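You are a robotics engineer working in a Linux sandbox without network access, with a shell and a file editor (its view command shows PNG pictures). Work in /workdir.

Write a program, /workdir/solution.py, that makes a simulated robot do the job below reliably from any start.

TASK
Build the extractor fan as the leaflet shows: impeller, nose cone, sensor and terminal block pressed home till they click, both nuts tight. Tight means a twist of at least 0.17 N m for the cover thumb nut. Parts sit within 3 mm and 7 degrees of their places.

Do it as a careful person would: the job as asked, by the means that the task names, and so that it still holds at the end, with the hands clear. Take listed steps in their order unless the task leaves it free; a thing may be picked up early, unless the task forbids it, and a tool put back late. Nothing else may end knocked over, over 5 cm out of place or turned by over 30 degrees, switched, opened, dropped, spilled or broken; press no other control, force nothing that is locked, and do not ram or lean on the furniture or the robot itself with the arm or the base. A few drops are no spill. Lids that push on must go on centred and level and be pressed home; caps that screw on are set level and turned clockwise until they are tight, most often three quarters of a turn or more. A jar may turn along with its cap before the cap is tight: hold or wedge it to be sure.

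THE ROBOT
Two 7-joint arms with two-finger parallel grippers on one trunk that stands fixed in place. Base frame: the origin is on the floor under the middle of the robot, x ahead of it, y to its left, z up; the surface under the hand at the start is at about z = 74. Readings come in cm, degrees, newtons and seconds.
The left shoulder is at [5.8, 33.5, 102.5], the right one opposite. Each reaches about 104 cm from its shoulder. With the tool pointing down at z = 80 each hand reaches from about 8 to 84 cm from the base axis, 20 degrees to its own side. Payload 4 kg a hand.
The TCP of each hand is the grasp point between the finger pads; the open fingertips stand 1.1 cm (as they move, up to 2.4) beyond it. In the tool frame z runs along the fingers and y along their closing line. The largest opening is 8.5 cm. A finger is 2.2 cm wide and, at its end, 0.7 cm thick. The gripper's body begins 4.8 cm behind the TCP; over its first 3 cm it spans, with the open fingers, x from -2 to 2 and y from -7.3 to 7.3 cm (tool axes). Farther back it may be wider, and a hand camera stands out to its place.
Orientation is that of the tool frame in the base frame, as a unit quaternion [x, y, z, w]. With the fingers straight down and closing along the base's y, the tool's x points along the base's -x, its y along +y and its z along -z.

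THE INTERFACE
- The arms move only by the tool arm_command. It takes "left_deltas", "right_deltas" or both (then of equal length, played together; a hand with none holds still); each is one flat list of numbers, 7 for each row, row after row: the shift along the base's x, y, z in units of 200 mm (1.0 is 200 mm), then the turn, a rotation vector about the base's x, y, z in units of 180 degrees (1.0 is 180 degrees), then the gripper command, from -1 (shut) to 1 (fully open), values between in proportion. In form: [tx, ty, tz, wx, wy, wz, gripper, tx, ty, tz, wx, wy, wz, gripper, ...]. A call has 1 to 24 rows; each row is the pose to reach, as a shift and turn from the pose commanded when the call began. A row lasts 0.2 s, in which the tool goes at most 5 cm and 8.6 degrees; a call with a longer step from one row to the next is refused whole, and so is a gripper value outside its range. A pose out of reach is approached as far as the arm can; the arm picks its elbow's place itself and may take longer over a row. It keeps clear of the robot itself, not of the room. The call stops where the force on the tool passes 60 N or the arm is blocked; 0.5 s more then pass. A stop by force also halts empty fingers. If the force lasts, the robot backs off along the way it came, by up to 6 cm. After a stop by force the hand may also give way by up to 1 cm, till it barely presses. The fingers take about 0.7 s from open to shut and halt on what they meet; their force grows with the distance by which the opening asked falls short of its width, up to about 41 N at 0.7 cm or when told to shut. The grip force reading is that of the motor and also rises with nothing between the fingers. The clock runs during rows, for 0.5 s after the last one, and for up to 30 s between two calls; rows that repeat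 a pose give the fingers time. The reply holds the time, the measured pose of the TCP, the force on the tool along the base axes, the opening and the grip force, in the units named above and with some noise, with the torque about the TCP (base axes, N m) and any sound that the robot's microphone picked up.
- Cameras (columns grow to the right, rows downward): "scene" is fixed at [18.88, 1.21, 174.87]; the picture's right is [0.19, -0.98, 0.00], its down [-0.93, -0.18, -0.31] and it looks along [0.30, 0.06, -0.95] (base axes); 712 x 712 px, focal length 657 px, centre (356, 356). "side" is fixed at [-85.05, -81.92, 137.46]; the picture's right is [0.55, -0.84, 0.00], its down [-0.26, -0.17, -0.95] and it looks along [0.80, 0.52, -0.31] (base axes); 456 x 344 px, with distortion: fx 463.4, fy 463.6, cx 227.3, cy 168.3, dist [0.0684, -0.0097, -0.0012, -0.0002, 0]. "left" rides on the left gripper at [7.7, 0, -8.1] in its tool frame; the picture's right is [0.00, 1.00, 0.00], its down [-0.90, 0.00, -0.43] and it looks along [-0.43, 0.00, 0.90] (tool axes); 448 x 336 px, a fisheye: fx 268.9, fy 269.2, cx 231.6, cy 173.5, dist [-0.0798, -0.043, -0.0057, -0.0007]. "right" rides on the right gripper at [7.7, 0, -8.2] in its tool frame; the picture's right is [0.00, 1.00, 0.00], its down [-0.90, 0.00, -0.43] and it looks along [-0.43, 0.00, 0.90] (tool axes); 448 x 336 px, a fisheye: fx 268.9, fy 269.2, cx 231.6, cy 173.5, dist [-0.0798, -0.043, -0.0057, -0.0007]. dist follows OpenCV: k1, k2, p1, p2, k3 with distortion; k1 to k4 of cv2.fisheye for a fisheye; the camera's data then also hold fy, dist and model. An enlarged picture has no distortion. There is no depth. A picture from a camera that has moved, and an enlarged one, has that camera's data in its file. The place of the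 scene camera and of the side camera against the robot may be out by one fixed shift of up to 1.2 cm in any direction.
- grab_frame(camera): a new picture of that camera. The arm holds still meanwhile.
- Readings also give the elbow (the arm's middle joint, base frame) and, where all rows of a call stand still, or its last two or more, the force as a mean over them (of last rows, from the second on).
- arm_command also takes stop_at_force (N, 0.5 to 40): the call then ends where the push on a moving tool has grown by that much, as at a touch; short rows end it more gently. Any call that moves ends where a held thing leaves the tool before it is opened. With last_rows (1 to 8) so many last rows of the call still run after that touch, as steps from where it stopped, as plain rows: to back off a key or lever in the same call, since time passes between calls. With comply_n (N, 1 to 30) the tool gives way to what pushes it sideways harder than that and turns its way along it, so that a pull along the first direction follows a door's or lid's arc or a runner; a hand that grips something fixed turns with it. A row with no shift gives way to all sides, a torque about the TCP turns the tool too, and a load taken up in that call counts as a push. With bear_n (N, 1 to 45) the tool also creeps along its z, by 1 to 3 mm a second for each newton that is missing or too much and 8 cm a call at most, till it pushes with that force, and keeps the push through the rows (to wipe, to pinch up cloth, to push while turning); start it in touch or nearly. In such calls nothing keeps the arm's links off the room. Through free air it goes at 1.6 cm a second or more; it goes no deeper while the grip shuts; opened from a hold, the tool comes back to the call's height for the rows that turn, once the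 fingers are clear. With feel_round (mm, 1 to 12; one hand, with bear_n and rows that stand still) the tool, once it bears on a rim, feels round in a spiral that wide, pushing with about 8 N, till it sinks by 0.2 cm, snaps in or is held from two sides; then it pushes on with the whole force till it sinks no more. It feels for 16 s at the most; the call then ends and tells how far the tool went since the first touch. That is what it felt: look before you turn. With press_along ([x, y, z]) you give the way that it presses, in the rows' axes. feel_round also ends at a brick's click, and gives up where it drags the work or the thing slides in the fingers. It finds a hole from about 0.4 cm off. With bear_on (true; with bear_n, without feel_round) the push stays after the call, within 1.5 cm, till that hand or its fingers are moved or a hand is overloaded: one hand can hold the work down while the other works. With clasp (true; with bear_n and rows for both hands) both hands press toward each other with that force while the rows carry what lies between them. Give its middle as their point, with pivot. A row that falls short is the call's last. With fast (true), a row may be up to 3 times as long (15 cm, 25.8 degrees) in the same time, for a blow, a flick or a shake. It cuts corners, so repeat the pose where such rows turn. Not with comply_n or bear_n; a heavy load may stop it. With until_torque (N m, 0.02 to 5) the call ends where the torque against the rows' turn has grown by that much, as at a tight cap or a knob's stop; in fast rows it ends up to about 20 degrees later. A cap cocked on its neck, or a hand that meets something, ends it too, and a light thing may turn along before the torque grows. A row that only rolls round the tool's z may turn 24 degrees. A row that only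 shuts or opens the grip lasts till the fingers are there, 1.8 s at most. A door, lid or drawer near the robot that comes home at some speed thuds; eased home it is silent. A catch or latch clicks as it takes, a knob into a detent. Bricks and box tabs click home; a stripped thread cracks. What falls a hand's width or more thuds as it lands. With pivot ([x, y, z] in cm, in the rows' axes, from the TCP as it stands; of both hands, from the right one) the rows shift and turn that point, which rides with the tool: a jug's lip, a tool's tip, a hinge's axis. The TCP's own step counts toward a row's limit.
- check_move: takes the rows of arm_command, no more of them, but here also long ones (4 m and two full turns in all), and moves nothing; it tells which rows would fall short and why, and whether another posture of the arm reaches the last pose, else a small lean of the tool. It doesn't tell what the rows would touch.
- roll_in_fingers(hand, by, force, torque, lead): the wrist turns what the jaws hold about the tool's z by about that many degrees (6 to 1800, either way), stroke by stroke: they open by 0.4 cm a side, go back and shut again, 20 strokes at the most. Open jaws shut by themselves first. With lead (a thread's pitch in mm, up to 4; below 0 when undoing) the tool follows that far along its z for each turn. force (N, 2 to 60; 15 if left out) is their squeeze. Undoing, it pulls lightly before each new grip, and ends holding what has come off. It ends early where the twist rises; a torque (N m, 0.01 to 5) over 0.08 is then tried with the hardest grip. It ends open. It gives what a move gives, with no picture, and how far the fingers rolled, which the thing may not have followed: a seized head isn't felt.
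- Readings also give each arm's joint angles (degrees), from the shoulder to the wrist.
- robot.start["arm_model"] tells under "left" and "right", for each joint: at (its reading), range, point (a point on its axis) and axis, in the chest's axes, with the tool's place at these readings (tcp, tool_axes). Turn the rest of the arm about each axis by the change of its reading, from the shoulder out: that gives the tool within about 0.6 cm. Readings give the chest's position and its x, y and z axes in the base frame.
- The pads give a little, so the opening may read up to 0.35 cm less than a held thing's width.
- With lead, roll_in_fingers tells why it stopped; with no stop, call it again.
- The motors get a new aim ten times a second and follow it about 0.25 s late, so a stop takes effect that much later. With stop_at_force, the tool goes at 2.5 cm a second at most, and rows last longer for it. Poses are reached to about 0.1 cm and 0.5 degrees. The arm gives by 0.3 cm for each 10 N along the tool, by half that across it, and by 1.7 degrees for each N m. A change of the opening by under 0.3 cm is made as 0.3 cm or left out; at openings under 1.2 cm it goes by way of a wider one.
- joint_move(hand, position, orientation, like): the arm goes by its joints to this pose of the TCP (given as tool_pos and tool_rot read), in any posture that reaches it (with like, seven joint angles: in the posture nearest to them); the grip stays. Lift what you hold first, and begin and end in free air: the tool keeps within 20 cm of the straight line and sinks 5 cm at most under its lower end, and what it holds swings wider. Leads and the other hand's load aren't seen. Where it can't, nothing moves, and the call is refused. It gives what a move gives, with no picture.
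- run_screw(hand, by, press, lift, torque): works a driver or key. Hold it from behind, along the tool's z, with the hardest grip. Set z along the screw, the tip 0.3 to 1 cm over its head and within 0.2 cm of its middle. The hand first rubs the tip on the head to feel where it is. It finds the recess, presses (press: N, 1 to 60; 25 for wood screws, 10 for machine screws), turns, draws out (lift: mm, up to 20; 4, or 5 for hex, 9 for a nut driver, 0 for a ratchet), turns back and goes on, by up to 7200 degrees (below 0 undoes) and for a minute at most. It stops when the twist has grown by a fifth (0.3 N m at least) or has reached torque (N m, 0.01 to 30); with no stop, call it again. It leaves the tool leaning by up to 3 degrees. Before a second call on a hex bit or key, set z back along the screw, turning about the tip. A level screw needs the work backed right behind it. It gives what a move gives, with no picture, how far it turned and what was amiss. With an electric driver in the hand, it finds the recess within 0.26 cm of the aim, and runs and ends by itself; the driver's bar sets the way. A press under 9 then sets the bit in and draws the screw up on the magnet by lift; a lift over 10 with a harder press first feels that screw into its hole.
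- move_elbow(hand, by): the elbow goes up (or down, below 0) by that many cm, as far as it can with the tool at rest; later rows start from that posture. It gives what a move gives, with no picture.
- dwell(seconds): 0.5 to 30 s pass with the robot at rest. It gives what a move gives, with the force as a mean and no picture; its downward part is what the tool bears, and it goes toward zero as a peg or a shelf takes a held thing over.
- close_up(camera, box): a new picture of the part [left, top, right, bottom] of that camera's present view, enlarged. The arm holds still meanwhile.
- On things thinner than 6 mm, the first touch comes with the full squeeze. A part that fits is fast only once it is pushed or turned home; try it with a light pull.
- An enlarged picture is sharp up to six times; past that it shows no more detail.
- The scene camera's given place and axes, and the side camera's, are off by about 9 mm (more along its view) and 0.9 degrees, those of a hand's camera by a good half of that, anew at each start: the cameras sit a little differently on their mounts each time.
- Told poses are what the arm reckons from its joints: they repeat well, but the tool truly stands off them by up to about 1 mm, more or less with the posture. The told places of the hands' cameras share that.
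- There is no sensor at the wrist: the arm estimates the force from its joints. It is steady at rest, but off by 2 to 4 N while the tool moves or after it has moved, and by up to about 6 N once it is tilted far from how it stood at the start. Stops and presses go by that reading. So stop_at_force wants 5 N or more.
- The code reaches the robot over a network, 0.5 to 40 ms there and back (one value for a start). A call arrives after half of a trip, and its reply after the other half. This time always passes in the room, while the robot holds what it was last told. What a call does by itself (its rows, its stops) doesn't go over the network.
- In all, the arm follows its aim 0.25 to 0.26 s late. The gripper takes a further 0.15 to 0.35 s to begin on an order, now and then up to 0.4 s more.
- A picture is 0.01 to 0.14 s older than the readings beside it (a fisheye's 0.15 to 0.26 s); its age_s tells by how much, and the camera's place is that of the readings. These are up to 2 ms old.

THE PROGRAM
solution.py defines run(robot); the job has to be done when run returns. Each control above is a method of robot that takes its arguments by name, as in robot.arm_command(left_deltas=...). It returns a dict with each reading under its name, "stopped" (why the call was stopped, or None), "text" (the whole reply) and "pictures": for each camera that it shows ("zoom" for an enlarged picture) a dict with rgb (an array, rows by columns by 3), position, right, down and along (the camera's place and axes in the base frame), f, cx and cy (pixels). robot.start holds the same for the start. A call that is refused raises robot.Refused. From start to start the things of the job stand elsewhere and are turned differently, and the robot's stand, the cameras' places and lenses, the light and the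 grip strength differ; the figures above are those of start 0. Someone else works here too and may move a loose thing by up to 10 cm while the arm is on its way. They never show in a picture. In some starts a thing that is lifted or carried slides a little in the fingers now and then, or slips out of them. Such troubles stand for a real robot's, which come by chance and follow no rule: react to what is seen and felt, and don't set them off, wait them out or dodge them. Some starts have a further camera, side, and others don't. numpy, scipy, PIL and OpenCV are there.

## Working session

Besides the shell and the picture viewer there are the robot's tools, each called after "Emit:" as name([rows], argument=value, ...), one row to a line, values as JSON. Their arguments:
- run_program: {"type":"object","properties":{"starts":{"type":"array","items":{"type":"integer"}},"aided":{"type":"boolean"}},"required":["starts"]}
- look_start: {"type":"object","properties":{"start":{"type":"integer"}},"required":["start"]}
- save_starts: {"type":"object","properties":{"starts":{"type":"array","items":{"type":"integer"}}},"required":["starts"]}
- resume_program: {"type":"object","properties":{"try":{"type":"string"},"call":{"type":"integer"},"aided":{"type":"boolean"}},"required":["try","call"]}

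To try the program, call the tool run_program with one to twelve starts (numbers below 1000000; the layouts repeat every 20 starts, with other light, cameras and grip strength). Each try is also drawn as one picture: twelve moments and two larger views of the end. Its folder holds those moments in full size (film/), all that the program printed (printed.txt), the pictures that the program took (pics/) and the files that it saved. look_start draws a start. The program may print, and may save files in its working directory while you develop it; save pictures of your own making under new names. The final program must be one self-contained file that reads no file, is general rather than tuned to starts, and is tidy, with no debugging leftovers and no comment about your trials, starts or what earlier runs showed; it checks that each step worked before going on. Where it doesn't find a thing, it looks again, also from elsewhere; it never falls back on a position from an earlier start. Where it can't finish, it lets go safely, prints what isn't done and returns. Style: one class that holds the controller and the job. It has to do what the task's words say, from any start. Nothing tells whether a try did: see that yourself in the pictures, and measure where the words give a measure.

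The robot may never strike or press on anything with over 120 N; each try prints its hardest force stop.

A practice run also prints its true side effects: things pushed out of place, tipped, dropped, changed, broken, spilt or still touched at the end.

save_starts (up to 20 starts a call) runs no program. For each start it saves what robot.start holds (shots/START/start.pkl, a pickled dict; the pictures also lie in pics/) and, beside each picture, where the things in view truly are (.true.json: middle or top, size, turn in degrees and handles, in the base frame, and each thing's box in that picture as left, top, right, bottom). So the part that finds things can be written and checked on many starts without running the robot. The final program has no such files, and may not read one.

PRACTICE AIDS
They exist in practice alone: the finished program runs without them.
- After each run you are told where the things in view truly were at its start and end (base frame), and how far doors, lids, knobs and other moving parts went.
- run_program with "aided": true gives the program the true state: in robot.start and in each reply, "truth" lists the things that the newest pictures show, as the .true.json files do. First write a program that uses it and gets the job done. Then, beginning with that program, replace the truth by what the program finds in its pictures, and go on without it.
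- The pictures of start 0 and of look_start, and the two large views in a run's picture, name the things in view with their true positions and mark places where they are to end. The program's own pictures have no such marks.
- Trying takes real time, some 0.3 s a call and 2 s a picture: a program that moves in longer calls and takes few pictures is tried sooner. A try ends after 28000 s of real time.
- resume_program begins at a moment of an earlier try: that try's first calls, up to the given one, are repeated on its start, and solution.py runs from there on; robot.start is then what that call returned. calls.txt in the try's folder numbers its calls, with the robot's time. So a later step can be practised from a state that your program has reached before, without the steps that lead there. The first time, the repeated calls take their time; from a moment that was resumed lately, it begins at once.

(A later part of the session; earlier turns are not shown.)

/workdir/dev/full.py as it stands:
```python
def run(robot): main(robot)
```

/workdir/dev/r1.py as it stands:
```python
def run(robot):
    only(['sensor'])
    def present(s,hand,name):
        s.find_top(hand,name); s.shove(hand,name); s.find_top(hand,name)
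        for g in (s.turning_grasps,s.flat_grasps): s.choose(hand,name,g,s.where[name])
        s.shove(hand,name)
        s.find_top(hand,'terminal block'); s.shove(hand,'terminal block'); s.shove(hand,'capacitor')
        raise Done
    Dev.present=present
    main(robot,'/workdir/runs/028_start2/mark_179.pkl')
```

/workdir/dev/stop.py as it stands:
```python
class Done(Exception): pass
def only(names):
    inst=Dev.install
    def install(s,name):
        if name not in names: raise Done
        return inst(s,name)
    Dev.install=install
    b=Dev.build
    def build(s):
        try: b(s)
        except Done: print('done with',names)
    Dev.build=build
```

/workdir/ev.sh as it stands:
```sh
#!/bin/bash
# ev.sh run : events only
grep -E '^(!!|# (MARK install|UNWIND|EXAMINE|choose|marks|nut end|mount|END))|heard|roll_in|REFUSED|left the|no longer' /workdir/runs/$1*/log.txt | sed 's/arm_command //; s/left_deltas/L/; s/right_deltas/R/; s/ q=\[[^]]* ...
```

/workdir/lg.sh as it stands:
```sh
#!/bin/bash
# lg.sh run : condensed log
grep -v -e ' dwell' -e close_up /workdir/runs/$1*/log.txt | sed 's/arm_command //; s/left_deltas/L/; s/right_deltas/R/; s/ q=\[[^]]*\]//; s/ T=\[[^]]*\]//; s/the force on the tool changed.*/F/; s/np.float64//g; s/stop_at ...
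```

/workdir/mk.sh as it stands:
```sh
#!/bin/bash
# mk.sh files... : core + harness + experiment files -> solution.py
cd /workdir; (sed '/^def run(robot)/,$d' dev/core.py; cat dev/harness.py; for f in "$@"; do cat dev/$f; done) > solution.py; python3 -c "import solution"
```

```bash
cd /workdir && ./lg.sh 032 | cut -c1-230 | head -120
```

```text
# MARK install sensor 180 t 298.20 cpu 0.23
181 {L: 14} t=301.8 pos=[53.48, 12.02, 82.32] F=[3.0, -1.0, 2.2] w=8.53 g=0.0
# scan[measure] sensor [1.78] | err[-0.04  0.17  0.03] yaw=-156.0 tilt=90 foot=74.4
# fit[measure] sensor 0.96 [-0.02  0.27  0.  ] [-0.   0.  -0.3] | err[0.04 0.13 0.03] yaw=-156.0 tilt=90 foot=74.4
# fit[measure] sensor 0.80 [ 0.08 -0.02  0.  ] [-0.   0.   0.2] | err[0.04 0.15 0.03] yaw=-156.0 tilt=90 foot=74.4
# marks 0.00
184 {L: 23} t=308.4 pos=[61.81, 8.21, 82.37] F=[3.0, 0.7, 0.2] w=8.53 g=0.1
# scan[measure] sensor [1.81] | err[0.06 0.07 0.03] yaw=-156.0 tilt=90 foot=74.4
# fit[measure] sensor 0.98 [-0.07  0.17 -0.  ] [ 0.  -0.   0.1] | err[-0.01  0.04  0.03] yaw=-156.0 tilt=90 foot=74.4
# marks 0.25
# UNWIND-no: SHOVE sensor
187 {L: 13} t=314.1 pos=[58.79, 6.96, 82.89] F=[2.0, 1.0, 0.2] w=0.0 g=31.8
188 {L: 13} t=317.2 pos=[56.18, 5.85, 79.85] F=[1.9, -0.2, 1.1] w=0.0 g=32.2
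189 {L: 10, sf: 6} t=319.7 pos=[56.14, 5.82, 77.8] F=[2.1, 0.0, 0.5] w=0.0 g=32.9
190 {L: 10, sf: 8} t=322.2 pos=[57.73, 7.45, 77.81] F=[1.7, -0.4, 1.1] w=0.0 g=32.1
191 {L: 4} t=323.6 pos=[57.67, 7.42, 80.86] F=[1.3, 0.4, 0.1] w=0.0 g=32.1
192 {L: 23} t=328.8 pos=[54.52, 9.68, 107.35] F=[1.5, 0.4, -1.4] w=8.48 g=0.0
# scan[<genexpr>] sensor [1.49 0.66 0.51] | err[-0.02  0.03  0.03] yaw=-164.0 tilt=90 foot=74.4
# scan[<genexpr>] sensor [0.97 0.81 0.39] | err[-0.42  0.43  1.14] yaw=-164.0 tilt=90 foot=74.4
# scan[<genexpr>] sensor [0.95 0.65 0.53] | err[-0.02  0.43  0.43] yaw=-164.0 tilt=90 foot=74.4
195 {L: 12} t=335.6 pos=[62.94, 10.54, 82.38] F=[2.3, 0.8, 1.5] w=8.48 g=0.1
198 {L: 15} t=340.5 pos=[60.99, 6.33, 82.35] F=[0.9, 1.4, 0.3] w=8.48 g=0.0
# EXAMINE sensor [59.98  9.43 75.03] True [(0.99, -0.0), (0.99, -0.0), (0.99, -0.0), (0.99, -0.0), (0.99, -0.0), (0.99, 0.0), (0.99, 0.0), (0.99, 0.0)] rest [(0.94, 0.0)] | err[-0.01  0.03  0.03] yaw=-164.0 tilt=90 foot=74.4 my ti
201 {L: 11} t=346.1 pos=[63.15, 9.26, 82.32] F=[0.1, -2.0, 0.8] w=8.48 g=0.1
# scan[measure] sensor [1.7] | err[-0.01  0.03  0.03] yaw=-164.0 tilt=90 foot=74.4
# fit[measure] sensor 1.00 [-0.01 -0.01  0.  ] [-0.  -0.  -0.4] | err[-0.02  0.03  0.03] yaw=-164.0 tilt=90 foot=74.4
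# marks 0.27
# choose present left sensor turning_grasps 23.49 open 3.36 hd -3 lean -30 strain 1
# choose present left sensor flat_grasps 0.99 open 4.78 hd -93 lean 0 strain 0.00
# UNWIND-no: SHOVE sensor
204 {L: 5} t=349.8 pos=[56.78, 9.36, 79.19] F=[-0.2, 2.0, 3.0] w=0.0 g=32.4
205 {L: 10, sf: 6} t=352.3 pos=[56.73, 9.36, 77.06] F=[2.1, 1.7, 1.8] w=0.0 g=32.0
206 {L: 10, sf: 8} t=354.8 pos=[59.01, 9.33, 77.07] F=[0.8, 0.9, 0.8] w=0.0 g=32.3
207 {L: 4} t=356.1 pos=[59.05, 9.41, 80.09] F=[1.5, 0.0, -1.9] w=0.0 g=32.1
208 {L: 13} t=359.3 pos=[56.57, 9.31, 107.3] F=[-0.4, 0.8, -0.2] w=8.53 g=0.0
# scan[<genexpr>] sensor [1.53 0.66 0.53] | err[0.03 0.13 0.03] yaw=-63.0 tilt=90 foot=74.4
# scan[<genexpr>] sensor [0.83 0.61 0.48] | err[-0.47  0.43  1.14] yaw=-63.0 tilt=90 foot=74.4
# scan[<genexpr>] sensor [0.91 0.53 0.45] | err[0.03 0.53 0.43] yaw=-63.0 tilt=90 foot=74.4
211 {L: 12} t=366.2 pos=[64.83, 10.69, 82.35] F=[2.0, 0.1, 1.3] w=8.53 g=0.2
214 {L: 17} t=371.4 pos=[63.06, 6.42, 82.37] F=[1.2, -0.6, 0.4] w=8.53 g=0.1
# EXAMINE sensor [61.93  9.53 75.03] True [(0.87, 0.01), (0.87, 0.01), (0.87, -0.01), (0.87, -0.01), (0.87, -0.01), (0.86, 0.01), (0.86, 0.01), (0.86, -0.01)] rest [(0.86, 0.0)] | err[-0.01  0.04  0.04] yaw=-63.0 tilt=90 foot=74.4
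217 {L: 15} t=377.9 pos=[53.93, 10.62, 82.37] F=[0.6, -1.0, 0.9] w=8.53 g=0.1
# scan[measure] terminal block [1.87] | err[-0.03 -0.03  0.03] yaw=20.0 tilt=90 foot=74.4
# fit[measure] terminal block 1.00 [-0.04 -0.07  0.  ] [ 0.  -0.   0.7] | err[-0.07 -0.    0.03] yaw=20.0 tilt=90 foot=74.4
# marks 0.00
220 {L: 15} t=383.2 pos=[49.93, 9.18, 82.41] F=[-0.1, -0.1, -1.2] w=8.53 g=0.2
221 {L: 14} t=386.5 pos=[47.77, 8.34, 82.43] F=[2.9, -0.1, 0.0] w=8.53 g=0.0
# scan[measure] terminal block [1.86] | err[-0.03  0.07  0.03] yaw=20.0 tilt=90 foot=74.4
# fit[measure] terminal block 1.00 [-0. -0.  0.] [ 0. -0.  0.] | err[-0.04  0.07  0.03] yaw=20.0 tilt=90 foot=74.4
# marks 0.00
224 {L: 15} t=391.5 pos=[52.06, 6.37, 82.39] F=[-0.7, -0.2, -0.7] w=8.53 g=0.1
# scan[measure] terminal block [1.82] | err[-0.03 -0.03  0.03] yaw=20.0 tilt=90 foot=74.4
# fit[measure] terminal block 1.00 [-0.03 -0.03  0.  ] [0.  0.  0.5] | err[-0.07  0.04  0.03] yaw=20.0 tilt=90 foot=74.4
# marks 0.56
# UNWIND-no: SHOVE terminal block
227 {L: 7} t=395.7 pos=[50.81, 6.1, 79.98] F=[1.1, 0.4, 2.1] w=0.0 g=30.9
228 {L: 10, sf: 6} t=398.3 pos=[50.87, 6.27, 77.86] F=[2.7, 1.0, 1.1] w=0.0 g=31.1
229 {L: 10, sf: 8} t=400.8 pos=[50.9, 8.51, 77.84] F=[0.3, 0.6, 0.2] w=0.0 g=30.7
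230 {L: 4} t=402.1 pos=[50.88, 8.55, 80.84] F=[0.6, 2.0, -1.2] w=0.0 g=31.1
231 {L: 16} t=405.9 pos=[45.34, 11.79, 107.31] F=[2.1, -0.6, -1.0] w=8.53 g=0.0
# scan[<genexpr>] terminal block [1.71 0.7  0.39] | err[-0.07  0.19  0.03] yaw=9.0 tilt=90 foot=74.4
# scan[<genexpr>] terminal block [1.01 0.87 0.47] | err[-0.67  0.09  0.94] yaw=9.0 tilt=90 foot=74.4
# scan[<genexpr>] terminal block [0.98 0.88 0.48] | err[-0.57  0.09  0.93] yaw=9.0 tilt=90 foot=74.4
234 {L: 12} t=413.1 pos=[53.68, 12.42, 82.34] F=[1.2, -0.7, 0.1] w=8.53 g=0.0
237 {L: 15} t=418.0 pos=[51.56, 8.29, 82.31] F=[1.7, 1.5, 0.7] w=8.53 g=0.0
# EXAMINE terminal block [50.63 11.39 75.03] True [(0.97, 0.01), (0.97, 0.01), (0.97, 0.01), (0.97, 0.01), (0.97, 0.01), (0.97, 0.01), (0.97, 0.01), (0.97, 0.0)] rest [(0.96, 0.0)] | err[0.01 0.06 0.04] yaw=9.0 tilt=90 foot=74.4 m
# UNWIND-no: SHOVE capacitor
!! Trouble: no way to get at the capacitor.
240 {L: 1} t=422.7 pos=[51.58, 8.3, 82.32] F=[1.8, 1.4, 0.6] w=8.53 g=0.1
241 {L: 4} t=424.0 pos=[51.57, 8.25, 86.34] F=[1.0, -1.0, 0.0] w=8.53 g=0.0
242 {L: 12} t=427.0 pos=[41.09, -5.14, 107.38] F=[1.1, 0.5, -1.3] w=8.53 g=0.1
# scan[find_plate] plate [0.6  0.26] | err[-0.18  0.04  0.1 ] yaw=-86.0 tilt=0 foot=74.0
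# fit[find_plate] plate 0.73 [ 0.13  0.03 -0.  ] [-0.  -0.  -0.8] | err[-0.05  0.08  0.1 ] yaw=-86.0 tilt=0 foot=74.0
245 {L: 12} t=436.1 pos=[43.99, 21.85, 107.32] F=[1.9, -1.2, 0.2] w=8.53 g=0.1
# scan[find_tray] parts tray [0.98 0.57] | err[ 0.05  0.08 -0.05] yaw=-90.0 tilt=0 foot=74.0
# fit[find_tray] parts tray 0.88 [-0.07  0.16  0.  ] [-0.   0.   0.5] | err[-0.02  0.24 -0.05] yaw=-90.0 tilt=0 foot=74.0
# scan[<genexpr>] terminal block [1.71 0.97 0.56] | err[-0.02  0.14  0.03] yaw=9.0 tilt=90 foot=74.4
# fit[take_stock] terminal block 0.86 [0.04 0.01 0.  ] [0.  0.  2.1] | err[0.02 0.15 0.03] yaw=9.0 tilt=90 foot=74.4
# scan[<genexpr>] sensor [1.64 0.95 0.68] | err[0.08 0.14 0.03] yaw=-61.0 tilt=90 foot=74.4
# fit[take_stock] sensor 0.78 [-0.07  0.08 -0.  ] [ 0.   0.  -0.2] | err[0.02 0.22 0.03] yaw=-61.0 tilt=90 foot=74.4
# MARK install sensor 248 t 442.40 cpu 31.81
249 {L: 5} t=444.0 pos=[45.37, 11.79, 107.26] F=[1.7, 1.5, 0.5] w=8.53 g=0.1
# scan[<genexpr>] sensor [1.69 1.02 0.5 ] | err[0.03 0.19 0.03] yaw=-61.0 tilt=90 foot=74.4
# scan[<genexpr>] sensor [1.39 1.23 0.48] | err[0.33 0.29 1.14] yaw=-61.0 tilt=90 foot=74.4
# scan[<genexpr>] sensor [0.97 0.87 0.77] | err[-0.17  0.59  0.43] yaw=-61.0 tilt=90 foot=74.4
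252 {L: 15} t=451.8 pos=[64.89, 10.77, 82.41] F=[1.4, 0.2, 0.0] w=8.53 g=0.1
255 {L: 17} t=457.0 pos=[63.1, 6.51, 82.39] F=[0.9, 0.3, 1.0] w=8.53 g=0.0
# EXAMINE sensor [61.93  9.59 75.03] True [(0.9, 0.01), (0.9, -0.01), (0.9, -0.01), (0.89, 0.01), (0.89, 0.01), (0.89, -0.01), (0.87, 0.01), (0.86, 0.01)] rest [(0.87, -0.0)] | err[-0.01  0.04  0.03] yaw=-61.0 tilt=90 foot=74.4 my
258 {L: 13} t=463.2 pos=[57.09, 13.78, 82.38] F=[2.3, 1.6, -1.2] w=8.53 g=0.0
# scan[measure] sensor [1.72] | err[-0.01  0.14  0.03] yaw=-61.0 tilt=90 foot=74.4
# fit[measure] sensor 0.98 [0.06 0.05 0.  ] [-0.   0.  -0.6] | err[0.05 0.09 0.03] yaw=-61.0 tilt=90 foot=74.4
# marks 0.00
261 {L: 13} t=467.8 pos=[61.28, 11.4, 83.89] F=[3.4, -0.4, 0.2] w=8.53 g=0.0
262 {L: 12} t=470.7 pos=[65.1, 9.38, 82.34] F=[0.9, -1.4, 0.4] w=8.53 g=0.0
# scan[measure] sensor [1.6] | err[-0.11  0.04  0.03] yaw=-61.0 tilt=90 foot=74.4
# fit[measure] sensor 1.00 [-0.03 -0.01  0.  ] [-0.  -0.  -0.3] | err[-0.04  0.03  0.03] yaw=-61.0 tilt=90 foot=74.4
# marks 0.49
# UNWIND-no: SHOVE sensor
265 {L: 15} t=476.1 pos=[62.48, 6.77, 79.98] F=[0.2, -0.5, -1.1] w=0.0 g=31.1
266 {L: 10, sf: 6} t=478.6 pos=[62.48, 6.76, 77.8] F=[2.8, 0.4, -1.2] w=0.0 g=31.7
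267 {L: 10, sf: 8} t=481.2 pos=[61.9, 8.92, 77.79] F=[2.1, -1.7, -1.9] w=0.0 g=31.6
268 {L: 4} t=482.5 pos=[61.86, 8.95, 80.89] F=[1.2, -0.7, -1.5] w=0.0 g=31.5
269 {L: 14} t=485.9 pos=[55.59, 11.51, 107.29] F=[3.1, 0.6, -1.5] w=8.53 g=0.1
# scan[<genexpr>] sensor [1.57 0.67 0.51] | err[-0.12  0.1   0.03] yaw=-60.0 tilt=90 foot=74.4
# scan[<genexpr>] sensor [1.07 1.03 0.51] | err[-0.62  0.3   1.14] yaw=-60.0 tilt=90 foot=74.4
# scan[<genexpr>] sensor [1.11 0.69 0.5 ] | err[-0.12  0.5   0.43] yaw=-60.0 tilt=90 foot=74.4
272 {L: 12} t=493.5 pos=[64.55, 12.37, 82.31] F=[2.4, 1.2, -1.0] w=8.53 g=0.1
275 {L: 15} t=498.4 pos=[62.72, 8.14, 82.39] F=[2.5, 0.0, 1.2] w=8.53 g=0.1
# EXAMINE sensor [61.58 11.2  75.03] True [(0.85, 0.0), (0.85, -0.0), (0.84, 0.0), (0.84, 0.0), (0.84, 0.0), (0.84, 0.0), (0.84, -0.0), (0.84, 0.0)] rest [(0.81, 0.0)] | err[-0.03  0.02  0.05] yaw=-60.0 tilt=90 foot=74.4 my tilt 9
278 {L: 15} t=505.2 pos=[64.71, 11.81, 82.43] F=[1.5, 0.7, -0.4] w=8.53 g=0.0
# scan[measure] sensor [1.69] | err[-0.03 -0.08  0.05] yaw=-60.0 tilt=90 foot=74.4
# fit[measure] sensor 0.98 [-0.01 -0.04  0.  ] [ 0. -0. -0.] | err[-0.04 -0.02  0.05] yaw=-60.0 tilt=90 foot=74.4
# marks 0.28
# choose present left sensor turning_grasps 24.94 open 3.36 hd 12 lean -30 strain 1
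# choose present left sensor flat_grasps 0.83 open 3.36 hd 12 lean 0 strain 0.00
# UNWIND-no: SHOVE sensor
281 {L: 20} t=512.0 pos=[61.53, 13.63, 79.2] F=[0.4, 1.2, 0.6] w=0.0 g=29.0
282 {L: 10, sf: 6} t=514.5 pos=[61.57, 13.69, 77.1] F=[1.0, 1.0, 1.0] w=0.0 g=29.3
283 {L: 10, sf: 8} t=517.3 pos=[61.52, 11.4, 77.09] F=[0.3, 1.6, 0.9] w=0.0 g=29.6
284 {L: 4} t=518.6 pos=[61.52, 11.44, 80.1] F=[0.9, 0.9, -0.5] w=0.0 g=29.5
```

```bash
cd /workdir; cp dev/core.py dev/core_v5.py; ./mk.sh full.py
```

```text
(no output)
```

Emit:
run_program(starts=[12,13,14,15], aided=true)

```text
start 12: the program ran to its end; ended at 1038 s after 451 calls; force stops 0; side effects: none; picture: runs/033_start12/film.png
truly, at the start (base frame, cm): fan back plate middle [47.1, -2.1, 78.1], turned -70.0 degrees; fan motor middle [39.4, 18.1, 76.3], turned -88.0 degrees; timer board middle [56.4, 18.8, 76.5], turned -88.0 degrees; capacitor middle [49.5, 30.5, 76.3], turned -44.0 degrees; fan cover middle [54.6, -27.9, 78.6], turned -88.0 degrees; impeller middle [41.5, 28.2, 75.7], turned -88.0 degrees; nose cone middle [49.1, 20.6, 75.1], turned -71.0 degrees; humidity sensor middle [58.8, 16.0, 75.0], turned -109.0 degrees; terminal block middle [60.1, 27.1, 75.0], turned 91.0 degrees; cover thumb nut middle [41.4, -20.0, 75.5], turned -9.0 degrees; cover thumb nut middle [39.0, -29.9, 75.5], turned 142.0 degrees; fan parts tray middle [48.7, 24.5, 74.7], turned -88.0 degrees; fan cover tray middle [51.2, -28.0, 74.6], turned -88.0 degrees
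truly, at the end (base frame, cm): fan back plate middle [47.3, -2.4, 78.1], turned -72.0 degrees; fan motor middle [47.3, -2.5, 76.4], turned -94.0 degrees; timer board middle [50.4, -8.2, 76.6], turned -72.0 degrees; capacitor middle [41.1, 2.2, 76.4], turned -59.0 degrees; fan cover middle [47.2, -2.5, 78.7], turned -72.0 degrees; impeller middle [47.3, -2.5, 78.5], turned -84.0 degrees; nose cone middle [47.3, -2.5, 80.0], turned -71.0 degrees; humidity sensor middle [45.7, 3.8, 76.2], turned -72.0 degrees; terminal block middle [41.2, -4.4, 76.0], turned 108.0 degrees; cover thumb nut middle [51.4, 5.6, 82.4], turned 32.0 degrees; cover thumb nut middle [43.2, -10.5, 82.4], turned -171.0 degrees; fan cover tray middle [51.2, -28.0, 74.6], turned -88.0 degrees; fan parts tray middle [48.7, 24.5, 74.7], turned -88.0 degrees
The fan is built.

start 13: the program ran to its end; ended at 1338 s after 593 calls; force stops 0; side effects: none; picture: runs/033_start13/film.png
truly, at the start (base frame, cm): fan back plate middle [53.1, 12.9, 78.1], turned -88.0 degrees; fan motor middle [46.2, 32.1, 76.3], turned -79.0 degrees; timer board middle [62.8, 35.5, 76.5], turned -79.0 degrees; capacitor middle [57.7, 41.8, 76.3], turned -76.0 degrees; fan cover middle [58.6, -13.7, 78.6], turned -102.0 degrees; impeller middle [49.9, 43.0, 75.7], turned -171.0 degrees; nose cone middle [65.9, 40.7, 75.1], turned 151.0 degrees; humidity sensor middle [57.1, 36.5, 75.0], turned -128.0 degrees; terminal block middle [57.8, 31.2, 75.0], turned 6.0 degrees; cover thumb nut middle [41.0, -19.5, 75.5], turned 162.0 degrees; cover thumb nut middle [44.4, -10.5, 75.5], turned -174.0 degrees; fan parts tray middle [54.3, 39.8, 74.7], turned -79.0 degrees; fan cover tray middle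 [55.2, -13.0, 74.6], turned -102.0 degrees
truly, at the end (base frame, cm): fan back plate middle [52.1, 12.9, 78.1], turned -90.0 degrees; fan motor middle [52.1, 12.9, 76.4], turned -91.0 degrees; timer board middle [53.3, 6.5, 76.6], turned -90.0 degrees; capacitor middle [47.6, 19.2, 76.4], turned -158.0 degrees; fan cover middle [52.0, 13.0, 78.7], turned -90.0 degrees; impeller middle [52.1, 12.9, 78.5], turned 155.0 degrees; nose cone middle [52.1, 12.9, 80.0], turned 123.0 degrees; humidity sensor middle [52.6, 19.3, 76.2], turned -89.0 degrees; terminal block middle [45.8, 12.9, 76.0], turned 90.0 degrees; cover thumb nut middle [58.5, 19.3, 82.4], turned 6.0 degrees; cover thumb nut middle [45.7, 6.5, 82.4], turned 59.0 degrees; fan parts tray middle [54.3, 39.8, 74.7], turned -79.0 degrees
Trouble: the fingers met something at the terminal block.
Trouble: the back plate is not where it was.
The fan is built.

start 14: the program ran to its end; ended at 1091 s after 471 calls; force stops 0; side effects: none; picture: runs/033_start14/film.png
truly, at the start (base frame, cm): fan back plate middle [58.6, -1.2, 78.1], turned -88.0 degrees; fan motor middle [52.4, 16.7, 76.3], turned 176.0 degrees; timer board middle [65.9, 18.7, 76.5], turned -81.0 degrees; capacitor middle [56.7, 27.4, 76.3], turned -1.0 degrees; fan cover middle [62.6, -27.6, 78.6], turned -83.0 degrees; impeller middle [50.0, 26.2, 75.7], turned -81.0 degrees; nose cone middle [60.6, 17.8, 75.1], turned 159.0 degrees; humidity sensor middle [69.7, 24.4, 75.0], turned -147.0 degrees; terminal block middle [65.0, 31.6, 75.0], turned 21.0 degrees; cover thumb nut middle [48.8, -21.0, 75.5], turned 89.0 degrees; cover thumb nut middle [47.0, -35.7, 75.5], turned 132.0 degrees; fan cover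 tray middle [59.1, -28.0, 74.6], turned -83.0 degrees; fan parts tray middle [57.6, 23.4, 74.7], turned -81.0 degrees
truly, at the end (base frame, cm): fan back plate middle [58.7, -1.2, 78.1], turned -89.0 degrees; fan motor middle [58.8, -1.3, 76.4], turned -177.0 degrees; timer board middle [60.1, -7.6, 76.6], turned -89.0 degrees; capacitor middle [54.2, 5.0, 76.4], turned -18.0 degrees; fan cover middle [58.8, -1.2, 78.7], turned -89.0 degrees; impeller middle [58.8, -1.3, 78.5], turned -86.0 degrees; nose cone middle [58.8, -1.3, 80.0], turned 164.0 degrees; humidity sensor middle [59.1, 5.2, 76.2], turned -89.0 degrees; terminal block middle [52.4, -1.3, 76.0], turned 91.0 degrees; cover thumb nut middle [52.5, -7.7, 82.4], turned 139.0 degrees; cover thumb nut middle [65.0, 5.3, 82.4], turned -49.0 degrees; fan cover tray middle [59.1, -28.0, 74.6], turned -83.0 degrees; fan parts tray middle [57.6, 23.4, 74.7], turned -81.0 degrees
The fan is built.

start 15: the program ran to its end; ended at 1098 s after 475 calls; force stops 0; side effects: none; picture: runs/033_start15/film.png
truly, at the start (base frame, cm): fan back plate middle [42.7, 3.5, 78.1], turned -101.0 degrees; fan motor middle [33.7, 24.9, 76.3], turned -80.0 degrees; timer board middle [50.5, 27.7, 76.5], turned -80.0 degrees; capacitor middle [50.6, 35.9, 76.3], turned -69.0 degrees; fan cover middle [49.2, -24.2, 78.6], turned -82.0 degrees; impeller middle [31.7, 37.6, 75.7], turned 74.0 degrees; nose cone middle [46.0, 30.5, 75.1], turned -62.0 degrees; humidity sensor middle [42.0, 31.8, 75.0], turned -145.0 degrees; terminal block middle [44.6, 25.4, 75.0], turned 105.0 degrees; cover thumb nut middle [34.9, -26.3, 75.5], turned 101.0 degrees; cover thumb nut middle [37.6,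 -32.9, 75.5], turned -100.0 degrees; fan parts tray middle [42.1, 32.4, 74.7], turned -80.0 degrees; fan cover tray middle [45.8, -24.7, 74.6], turned -82.0 degrees; fan leaflet middle [79.1, 3.6, 87.3], turned -98.0 degrees
truly, at the end (base frame, cm): fan back plate middle [42.5, 3.4, 78.1], turned -102.0 degrees; fan motor middle [42.5, 3.3, 76.4], turned -87.0 degrees; timer board middle [42.3, -3.2, 76.6], turned -102.0 degrees; capacitor middle [39.4, 10.5, 76.4], turned -114.0 degrees; fan cover middle [42.5, 3.4, 78.7], turned -102.0 degrees; impeller middle [42.5, 3.3, 78.5], turned 70.0 degrees; nose cone middle [42.5, 3.3, 80.0], turned -61.0 degrees; humidity sensor middle [44.3, 9.5, 76.2], turned -102.0 degrees; terminal block middle [36.3, 4.7, 76.0], turned -102.0 degrees; cover thumb nut middle [34.9, -1.6, 82.4], turned 151.0 degrees; cover thumb nut middle [50.1, 8.3, 82.4], turned -179.0 degrees; fan parts tray middle [42.1, 32.4, 74.7], turned -80.0 degrees; fan cover tray middle [45.8, -24.7, 74.6], turned -82.0 degrees
Trouble: the second nut is not where it was.
The fan is built.
```

```bash
cd /workdir; for s in 12 13 14 15; do echo "== $s"; ./ev.sh 033_start$s 170 | grep -v -e '# marks' -e 'choose pick' -e 'mount'; done
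```

```text
== 12
# UNWIND left
# UNWIND right
# UNWIND right
# MARK install motor 62 t 138.80 cpu 49.16
# choose present left motor seating_grasps 1.21 open 5.20 hd -10 lean 0 strain 0.01
# MARK install impeller 84 t 169.20 cpu 51.51
# choose present left impeller seating_grasps 0.49 open 4.18 hd -16 lean 0 strain 0.00
116 {L: 5} t=216.8 F=[-1.6, 3.0, 36.6] w=0.0 g=35.1 || heard: snap
# MARK install nose cone 120 t 222.80 cpu 54.55
# choose present left nose cone seating_grasps 0.43 open 3.60 hd -15 lean 0 strain 0.00
139 {L: 4} t=248.8 F=[-3.5, 3.4, 21.8] w=2.2 g=45.0 || heard: snap
# MARK install timer board 143 t 253.40 cpu 56.85
# choose present left timer board seating_grasps 0.96 open 6.40 hd -88 lean 0 strain 0.00
# MARK install capacitor 166 t 285.30 cpu 57.92
# choose present left capacitor seating_grasps 0.61 open 3.20 hd 4 lean 0 strain 0.00
# MARK install sensor 191 t 321.00 cpu 60.41
# choose present left sensor turning_grasps 0.97 open 3.36 hd 103 lean -30 strain 0.37
# choose present left sensor seating_grasps 1.09 open 3.40 hd -121 lean 0 strain 0.00
233 {L: 5} t=388.4 F=[-2.2, 3.1, 30.6] w=2.0 g=45.1 || heard: snap
# MARK install terminal block 237 t 393.20 cpu 63.84
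# choose present left terminal block turning_grasps 15.31 open 4.36 hd 1 lean -30 strain 0.67
# choose present left terminal block flat_grasps 0.40 open 4.36 hd 1 lean 0 strain 0.00
# choose present left terminal block turning_grasps 0.35 open 4.36 hd 0 lean -30 strain 0.00
# choose present left terminal block seating_grasps 1.50 open 4.40 hd 59 lean 0 strain 0.53
293 {L: 5} t=481.2 F=[-3.0, 3.7, 31.1] w=3.0 g=44.6 || heard: snap
# MARK install cover 297 t 486.40 cpu 71.48
# choose present right cover seating_grasps 0.49 open 4.80 hd 1 lean 0 strain 0.00
# UNWIND left
# MARK install first nut 326 t 533.90 cpu 73.80
# choose present right first nut seating_grasps 0.95 open 3.90 hd 0 lean 0 strain 0.15
353 roll_in_fingers {hand: right, by: 900, force: 20, torque: 0.08, lead: 1.0} t=635.0 F=[2.4, 1.1, 0.4] w=3.72 g=0.1 || fingers rolled: 900.0 strokes: 6
363 roll_in_fingers {hand: right, by: 900, force: 20, torque: 0.08, lead: 1.0} t=711.5 F=[1.7, 0.6, 1.1] w=3.72 g=0.0 || fingers rolled: 900.0 strokes: 6
373 roll_in_fingers {hand: right, by: 900, force: 20, torque: 0.08, lead: 1.0} t=754.4 F=[0.4, 0.2, 0.3] w=3.72 g=0.0 || fingers rolled: 288.0 strokes: 4 stopped: the twi
382 roll_in_fingers {hand: right, by: 60, force: 40, torque: 0.3, lead: 1.0} t=776.1 F=[1.4, 1.7, 1.4] w=3.76 g=0.0 || fingers rolled: 11.0 strokes: 2 stopped: the twist 
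# nut end | err[-0.09  0.04 -0.06] yaw=-170.0 tilt=0 foot=81.3 | err[-0.   -0.03 -0.07] yaw=-71.0 tilt=0 foot=74.5
# MARK install second nut 387 t 780.10 cpu 77.65
# choose present right second nut seating_grasps 0.69 open 3.90 hd 93 lean 0 strain 0.00
415 roll_in_fingers {hand: right, by: 900, force: 20, torque: 0.08, lead: 1.0} t=878.1 F=[1.1, -0.5, 1.2] w=3.6 g=0.0 || fingers rolled: 900.0 strokes: 6
425 roll_in_fingers {hand: right, by: 900, force: 20, torque: 0.08, lead: 1.0} t=955.1 F=[2.5, 0.0, 0.1] w=3.6 g=0.1 || fingers rolled: 900.0 strokes: 6
435 roll_in_fingers {hand: right, by: 900, force: 20, torque: 0.08, lead: 1.0} t=1001.8 F=[0.0, -0.1, 0.2] w=3.6 g=0.0 || fingers rolled: 275.0 strokes: 4 stopped: the tw
444 roll_in_fingers {hand: right, by: 60, force: 40, torque: 0.3, lead: 1.0} t=1024.2 F=[1.7, -1.1, -0.1] w=3.72 g=0.1 || fingers rolled: 11.0 strokes: 2 stopped: the twi
# nut end | err[-0.17  0.04 -0.06] yaw=32.0 tilt=0 foot=81.3 | err[-0.07  0.07 -0.07] yaw=-72.0 tilt=0 foot=74.5
# UNWIND right
!! The fan is built.
# END t 1038.10 cpu 81.43
== 13
# UNWIND left
# UNWIND right
# MARK install motor 60 t 135.50 cpu 48.93
# choose present left motor seating_grasps 1.19 open 5.20 hd 10 lean 0 strain 0.00
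# MARK install impeller 82 t 165.90 cpu 51.25
# choose present left impeller seating_grasps 0.53 open 4.18 hd 34 lean 0 strain 0.00
# UNWIND-no: WIGGLE impeller sank 0.65
116 {L: 4} t=216.4 F=[-3.8, 1.9, 36.5] w=0.0 g=27.1 || heard: snap
# MARK install nose cone 120 t 222.20 cpu 54.00
# choose present left nose cone seating_grasps 0.74 open 3.60 hd 26 lean 0 strain 0.00
141 {L: 4} t=253.5 F=[-3.2, 1.2, 28.8] w=2.2 g=37.3 || heard: snap
# MARK install timer board 145 t 258.30 cpu 57.17
# choose present left timer board seating_grasps 1.44 open 6.40 hd 102 lean 0 strain 0.50
# MARK install capacitor 169 t 293.00 cpu 58.32
# choose present left capacitor seating_grasps 0.69 open 3.20 hd 51 lean 0 strain 0.08
# MARK install sensor 194 t 326.10 cpu 60.84
# choose present left sensor turning_grasps 0.71 open 3.36 hd -99 lean -30 strain 0.00
# choose present left sensor seating_grasps 1.63 open 3.40 hd 119 lean 0 strain 0.56
233 {L: 3} t=389.6 F=[-1.3, 0.7, 20.3] w=2.02 g=36.8 || heard: snap
# MARK install terminal block 237 t 393.90 cpu 63.80
# choose present left terminal block turning_grasps 1.57 open 4.36 hd -84 lean -30 strain 0.00
!! Trouble: the fingers met something at the terminal block.
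# MARK install terminal block 257 t 432.70 cpu 74.25
# EXAMINE terminal block [57.67 31.3  75.09] True [(0.97, 0.02), (0.97, 0.02), (0.97, 0.02), (0.97, 0.01), (0.97, -0.02), (0.97, -0.02), (0.97, -0.02), (0.96, 0.02)] rest
# choose present left terminal block turning_grasps 3.19 open 4.36 hd -84 lean -30 strain 0.00
# choose present left terminal block flat_grasps 1.61 open 4.36 hd 96 lean 0 strain 0.52
# choose present left terminal block turning_grasps 0.43 open 4.36 hd -120 lean -30 strain 0.04
# choose present left terminal block seating_grasps 2.83 open 4.40 hd -60 lean -24 strain 0.00
327 {L: 2} t=561.7 F=[-2.5, 1.7, 21.0] w=2.99 g=36.8 || heard: snap
# MARK install cover 331 t 566.00 cpu 89.09
# choose present right cover seating_grasps 0.74 open 4.80 hd -12 lean 0 strain 0.00
# MARK install first nut 359 t 613.50 cpu 91.46
# choose present right first nut seating_grasps 0.64 open 3.90 hd 0 lean 0 strain 0.08
# UNWIND-no: WIGGLE first nut sank 0.00
# UNWIND-no: WIGGLE first nut sank -0.01
# UNWIND-no: WIGGLE first nut sank 0.03
# UNWIND-no: WIGGLE first nut sank 0.01
# UNWIND-no: WIGGLE first nut sank 0.03
# UNWIND-no: WIGGLE first nut sank 0.73
439 roll_in_fingers {hand: right, by: 900, force: 20, torque: 0.08, lead: 1.0} t=783.6 F=[-0.4, 1.5, 1.1] w=3.85 g=0.1 || fingers rolled: 900.0 strokes: 6
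!! Trouble: the back plate is not where it was.
# MARK install first nut 454 t 811.10 cpu 101.66
# EXAMINE first nut [47.31  5.71 82.49] True [(0.84, 1.0), (0.83, 1.0), (0.83, 1.0), (0.81, 1.0), (0.81, 1.0), (0.8, 1.0), (0.79, 1.0), (0.65, -1.0)] rest [(0.53, 1.0)] |
# choose present right first nut seating_grasps 0.97 open 3.90 hd 154 lean -2 strain 0.09
491 roll_in_fingers {hand: right, by: 900, force: 20, torque: 0.08, lead: 1.0} t=925.3 F=[-0.3, 1.9, -0.1] w=3.74 g=0.1 || fingers rolled: 900.0 strokes: 6
501 roll_in_fingers {hand: right, by: 900, force: 20, torque: 0.08, lead: 1.0} t=1002.1 F=[-0.2, 1.7, -0.5] w=3.74 g=0.1 || fingers rolled: 900.0 strokes: 6
511 roll_in_fingers {hand: right, by: 900, force: 20, torque: 0.08, lead: 1.0} t=1044.5 F=[-2.9, 0.2, -0.5] w=3.74 g=0.0 || fingers rolled: 274.0 strokes: 4 stopped: the 
520 roll_in_fingers {hand: right, by: 60, force: 40, torque: 0.3, lead: 1.0} t=1065.5 F=[-0.1, 1.1, -0.2] w=3.71 g=0.0 || fingers rolled: 11.0 strokes: 2 stopped: the twi
# nut end | err[-0.04  0.07 -0.14] yaw=58.0 tilt=0 foot=81.3 | err[ 0.1  -0.07 -0.16] yaw=-90.0 tilt=0 foot=74.5
# MARK install second nut 525 t 1069.80 cpu 110.00
# choose present right second nut seating_grasps 2.93 open 3.90 hd 28 lean -12 strain 0.00
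# UNWIND right
557 roll_in_fingers {hand: left, by: 900, force: 20, torque: 0.08, lead: 1.0} t=1185.7 F=[-0.4, -0.2, 1.6] w=3.82 g=0.0 || fingers rolled: 900.0 strokes: 6
567 roll_in_fingers {hand: left, by: 900, force: 20, torque: 0.08, lead: 1.0} t=1261.8 F=[-1.1, -1.1, 2.2] w=3.82 g=0.0 || fingers rolled: 900.0 strokes: 6
577 roll_in_fingers {hand: left, by: 900, force: 20, torque: 0.08, lead: 1.0} t=1304.2 F=[0.2, -0.8, 0.9] w=3.82 g=0.2 || fingers rolled: 269.0 strokes: 4 stopped: the tw
586 roll_in_fingers {hand: left, by: 60, force: 40, torque: 0.3, lead: 1.0} t=1325.4 F=[-2.1, -2.1, 1.9] w=3.71 g=0.0 || fingers rolled: 11.0 strokes: 2 stopped: the twis
# nut end | err[-0.22  0.19  0.1 ] yaw=6.0 tilt=0 foot=81.3 | err[-0.08  0.05  0.08] yaw=-90.0 tilt=0 foot=74.5
# UNWIND left
!! The fan is built.
# END t 1337.60 cpu 115.57
== 14
# UNWIND left
# UNWIND right
# MARK install motor 60 t 136.30 cpu 49.31
# choose present left motor seating_grasps 1.16 open 5.20 hd -51 lean 0 strain 0.00
# MARK install impeller 82 t 166.80 cpu 51.73
# choose present left impeller seating_grasps 0.53 open 4.18 hd -23 lean 0 strain 0.00
113 {L: 4} t=212.2 F=[-3.1, 2.7, 35.1] w=0.0 g=36.2 || heard: snap
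# MARK install nose cone 117 t 218.20 cpu 54.59
# choose present left nose cone seating_grasps 0.62 open 3.60 hd 6 lean 0 strain 0.00
136 {L: 5} t=244.3 F=[-3.3, 1.8, 19.6] w=2.17 g=45.9 || heard: snap
# MARK install timer board 140 t 248.90 cpu 57.35
# choose present left timer board seating_grasps 1.32 open 6.40 hd -81 lean 0 strain 0.02
# MARK install capacitor 166 t 284.20 cpu 58.31
# choose present left capacitor seating_grasps 0.61 open 3.20 hd -12 lean 0 strain 0.00
# MARK install sensor 191 t 318.60 cpu 60.81
# choose present left sensor turning_grasps 11.02 open 3.36 hd -87 lean -30 strain 0.54
# choose present left sensor flat_grasps 0.82 open 4.78 hd 3 lean 0 strain 0.16
# choose present left sensor turning_grasps 0.35 open 3.36 hd -90 lean -30 strain 0.00
# choose present left sensor seating_grasps 1.03 open 3.40 hd -96 lean 0 strain 0.00
250 {L: 4} t=423.4 F=[-3.4, 2.8, 21.1] w=2.01 g=45.7 || heard: snap
# MARK install terminal block 254 t 428.70 cpu 69.16
# choose present left terminal block turning_grasps 0.69 open 4.36 hd -68 lean -30 strain 0.38
# choose present left terminal block seating_grasps 1.36 open 4.40 hd 90 lean 0 strain 0.45
298 {L: 4} t=504.3 F=[-3.3, 2.9, 21.9] w=3.0 g=45.4 || heard: snap
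# MARK install cover 302 t 509.10 cpu 72.85
# choose present right cover seating_grasps 0.50 open 4.80 hd 7 lean 0 strain 0.00
# MARK install first nut 329 t 555.00 cpu 75.16
# choose present right first nut seating_grasps 0.74 open 3.90 hd 90 lean 0 strain 0.00
356 roll_in_fingers {hand: right, by: 900, force: 20, torque: 0.08, lead: 1.0} t=651.3 F=[0.7, 1.7, 0.7] w=3.76 g=0.0 || fingers rolled: 900.0 strokes: 6
366 roll_in_fingers {hand: right, by: 900, force: 20, torque: 0.08, lead: 1.0} t=728.5 F=[0.2, 0.0, 0.0] w=3.76 g=0.0 || fingers rolled: 900.0 strokes: 6
376 roll_in_fingers {hand: right, by: 900, force: 20, torque: 0.08, lead: 1.0} t=771.1 F=[-0.6, 0.9, 0.3] w=3.76 g=0.0 || fingers rolled: 269.0 strokes: 4 stopped: the tw
385 roll_in_fingers {hand: right, by: 60, force: 40, torque: 0.3, lead: 1.0} t=792.6 F=[-0.1, 2.4, 1.4] w=3.76 g=0.0 || fingers rolled: 2.0 strokes: 2 stopped: the twist 
# nut end | err[-0.06  0.05 -0.1 ] yaw=140.0 tilt=0 foot=81.3 | err[-0.07  0.06 -0.11] yaw=-88.0 tilt=0 foot=74.5
# MARK install second nut 390 t 796.50 cpu 79.13
# choose present right second nut seating_grasps 2.14 open 3.90 hd 15 lean -12 strain 0.00
# UNWIND-no: WIGGLE second nut sank 0.00
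# UNWIND-no: WIGGLE second nut sank 0.19
# UNWIND right
435 roll_in_fingers {hand: left, by: 900, force: 20, torque: 0.08, lead: 1.0} t=934.6 F=[-0.3, -0.5, -0.1] w=3.76 g=0.0 || fingers rolled: 900.0 strokes: 6
445 roll_in_fingers {hand: left, by: 900, force: 20, torque: 0.08, lead: 1.0} t=1011.7 F=[-0.1, 0.2, -1.0] w=3.76 g=0.1 || fingers rolled: 900.0 strokes: 6
455 roll_in_fingers {hand: left, by: 900, force: 20, torque: 0.08, lead: 1.0} t=1054.7 F=[-1.1, 1.7, 0.8] w=3.76 g=0.0 || fingers rolled: 284.0 strokes: 4 stopped: the tw
464 roll_in_fingers {hand: left, by: 60, force: 40, torque: 0.3, lead: 1.0} t=1076.7 F=[-1.6, -0.3, -0.4] w=3.72 g=0.1 || fingers rolled: 12.0 strokes: 2 stopped: the twi
# nut end | err[-0.07 -0.07  0.03] yaw=-49.0 tilt=0 foot=81.3 | err[-0.02 -0.2   0.02] yaw=-89.0 tilt=0 foot=74.5
# UNWIND left
!! The fan is built.
# END t 1090.50 cpu 84.57
== 15
# UNWIND left
# UNWIND right
# UNWIND right
# MARK install motor 62 t 136.50 cpu 49.07
# choose present left motor seating_grasps 1.41 open 5.20 hd -21 lean 0 strain 0.32
# MARK install impeller 84 t 167.30 cpu 51.59
# choose present left impeller seating_grasps 1.49 open 4.18 hd -37 lean 0 strain 0.68
105 {L: 4} t=199.5 F=[-4.0, 3.3, 32.3] w=2.77 g=39.6 || heard: snap
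# MARK install nose cone 109 t 204.30 cpu 54.41
# choose present left nose cone seating_grasps 0.88 open 3.60 hd -41 lean 0 strain 0.00
127 {L: 6} t=230.2 F=[-2.9, 2.4, 15.2] w=2.21 g=39.4 || heard: snap
# MARK install timer board 131 t 234.30 cpu 57.21
# choose present left timer board seating_grasps 0.88 open 6.40 hd -81 lean 0 strain 0.00
# MARK install capacitor 154 t 265.60 cpu 58.26
# choose present left capacitor seating_grasps 0.61 open 3.20 hd 5 lean 0 strain 0.00
# MARK install sensor 179 t 300.70 cpu 60.72
# choose present left sensor turning_grasps 0.38 open 3.36 hd -16 lean -30 strain 0.00
# choose present left sensor seating_grasps 2.15 open 3.40 hd 90 lean 0 strain 0.73
223 {L: 4} t=379.2 F=[-2.3, 3.1, 27.7] w=2.01 g=39.6 || heard: snap
# MARK install terminal block 227 t 384.00 cpu 64.95
# choose present left terminal block turning_grasps 0.90 open 3.66 hd 15 lean -30 strain 0.00
# choose present left terminal block seating_grasps 3.14 open 4.40 hd -90 lean -12 strain 0.62
# UNWIND-no: WIGGLE terminal block sank 0.63
276 {L: 2} t=473.3 F=[-1.8, 0.8, 20.7] w=3.0 g=39.4 || heard: snap
# MARK install cover 280 t 477.90 cpu 70.23
# choose present right cover seating_grasps 0.55 open 4.80 hd 8 lean 0 strain 0.00
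# UNWIND left
# MARK install first nut 309 t 524.10 cpu 72.54
# choose present right first nut seating_grasps 0.82 open 3.90 hd 15 lean 0 strain 0.28
336 roll_in_fingers {hand: right, by: 900, force: 20, torque: 0.08, lead: 1.0} t=621.9 F=[0.8, 1.4, 0.7] w=3.73 g=0.0 || fingers rolled: 900.0 strokes: 6
346 roll_in_fingers {hand: right, by: 900, force: 20, torque: 0.08, lead: 1.0} t=698.1 F=[0.4, 0.4, -0.2] w=3.73 g=0.1 || fingers rolled: 900.0 strokes: 6
356 roll_in_fingers {hand: right, by: 900, force: 20, torque: 0.08, lead: 1.0} t=740.4 F=[-0.3, -0.1, 0.9] w=3.73 g=0.2 || fingers rolled: 268.0 strokes: 4 stopped: the t
365 roll_in_fingers {hand: right, by: 60, force: 40, torque: 0.3, lead: 1.0} t=762.6 F=[-0.3, -0.3, 2.0] w=3.73 g=0.1 || fingers rolled: 11.0 strokes: 2 stopped: the twis
# nut end | err[ 0.17  0.03 -0.09] yaw=151.0 tilt=0 foot=81.3 | err[ 0.13  0.01 -0.11] yaw=-102.0 tilt=0 foot=74.5
# MARK install second nut 370 t 767.00 cpu 76.24
# choose present right second nut seating_grasps 0.64 open 3.90 hd 59 lean 0 strain 0.00
!! Trouble: the second nut is not where it was.
# MARK install second nut 382 t 790.40 cpu 84.47
# EXAMINE second nut [ 22.9  -49.29  75.28] False [(0.3, -0.01), (0.25, -0.01), (0.25, -0.01), (0.24, -0.01), (0.23, 0.22), (0.23, 0.0), (0.23, -0.0), (0.23, -0.0)] rest 
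# EXAMINE second nut [ 44.4  -28.89  75.52] True [(0.59, 0.01), (0.58, 0.01), (0.58, -0.0), (0.58, -0.0), (0.57, -0.0), (0.57, -0.0), (0.55, -0.01), (0.47, -0.42)] rest [
# choose present right second nut turning_grasps 0.40 open 3.89 hd 30 lean -30 strain 0.00
# choose present right second nut seating_grasps 0.78 open 3.90 hd 23 lean 0 strain 0.18
439 roll_in_fingers {hand: right, by: 900, force: 20, torque: 0.08, lead: 1.0} t=943.7 F=[-0.2, -0.9, -0.6] w=3.76 g=0.0 || fingers rolled: 900.0 strokes: 6
449 roll_in_fingers {hand: right, by: 900, force: 20, torque: 0.08, lead: 1.0} t=1019.8 F=[-0.5, 0.4, 0.2] w=3.76 g=0.1 || fingers rolled: 900.0 strokes: 6
459 roll_in_fingers {hand: right, by: 900, force: 20, torque: 0.08, lead: 1.0} t=1062.8 F=[-1.0, -0.5, 0.6] w=3.76 g=0.0 || fingers rolled: 265.0 strokes: 4 stopped: the 
468 roll_in_fingers {hand: right, by: 60, force: 40, torque: 0.3, lead: 1.0} t=1084.2 F=[0.2, -1.0, 1.7] w=3.63 g=0.1 || fingers rolled: 11.0 strokes: 2 stopped: the twis
# nut end | err[ 0.05 -0.03 -0.09] yaw=-179.0 tilt=0 foot=81.3 | err[ 0.03 -0.02 -0.1 ] yaw=-102.0 tilt=0 foot=74.5
# UNWIND right
!! The fan is built.
# END t 1098.40 cpu 95.83
```

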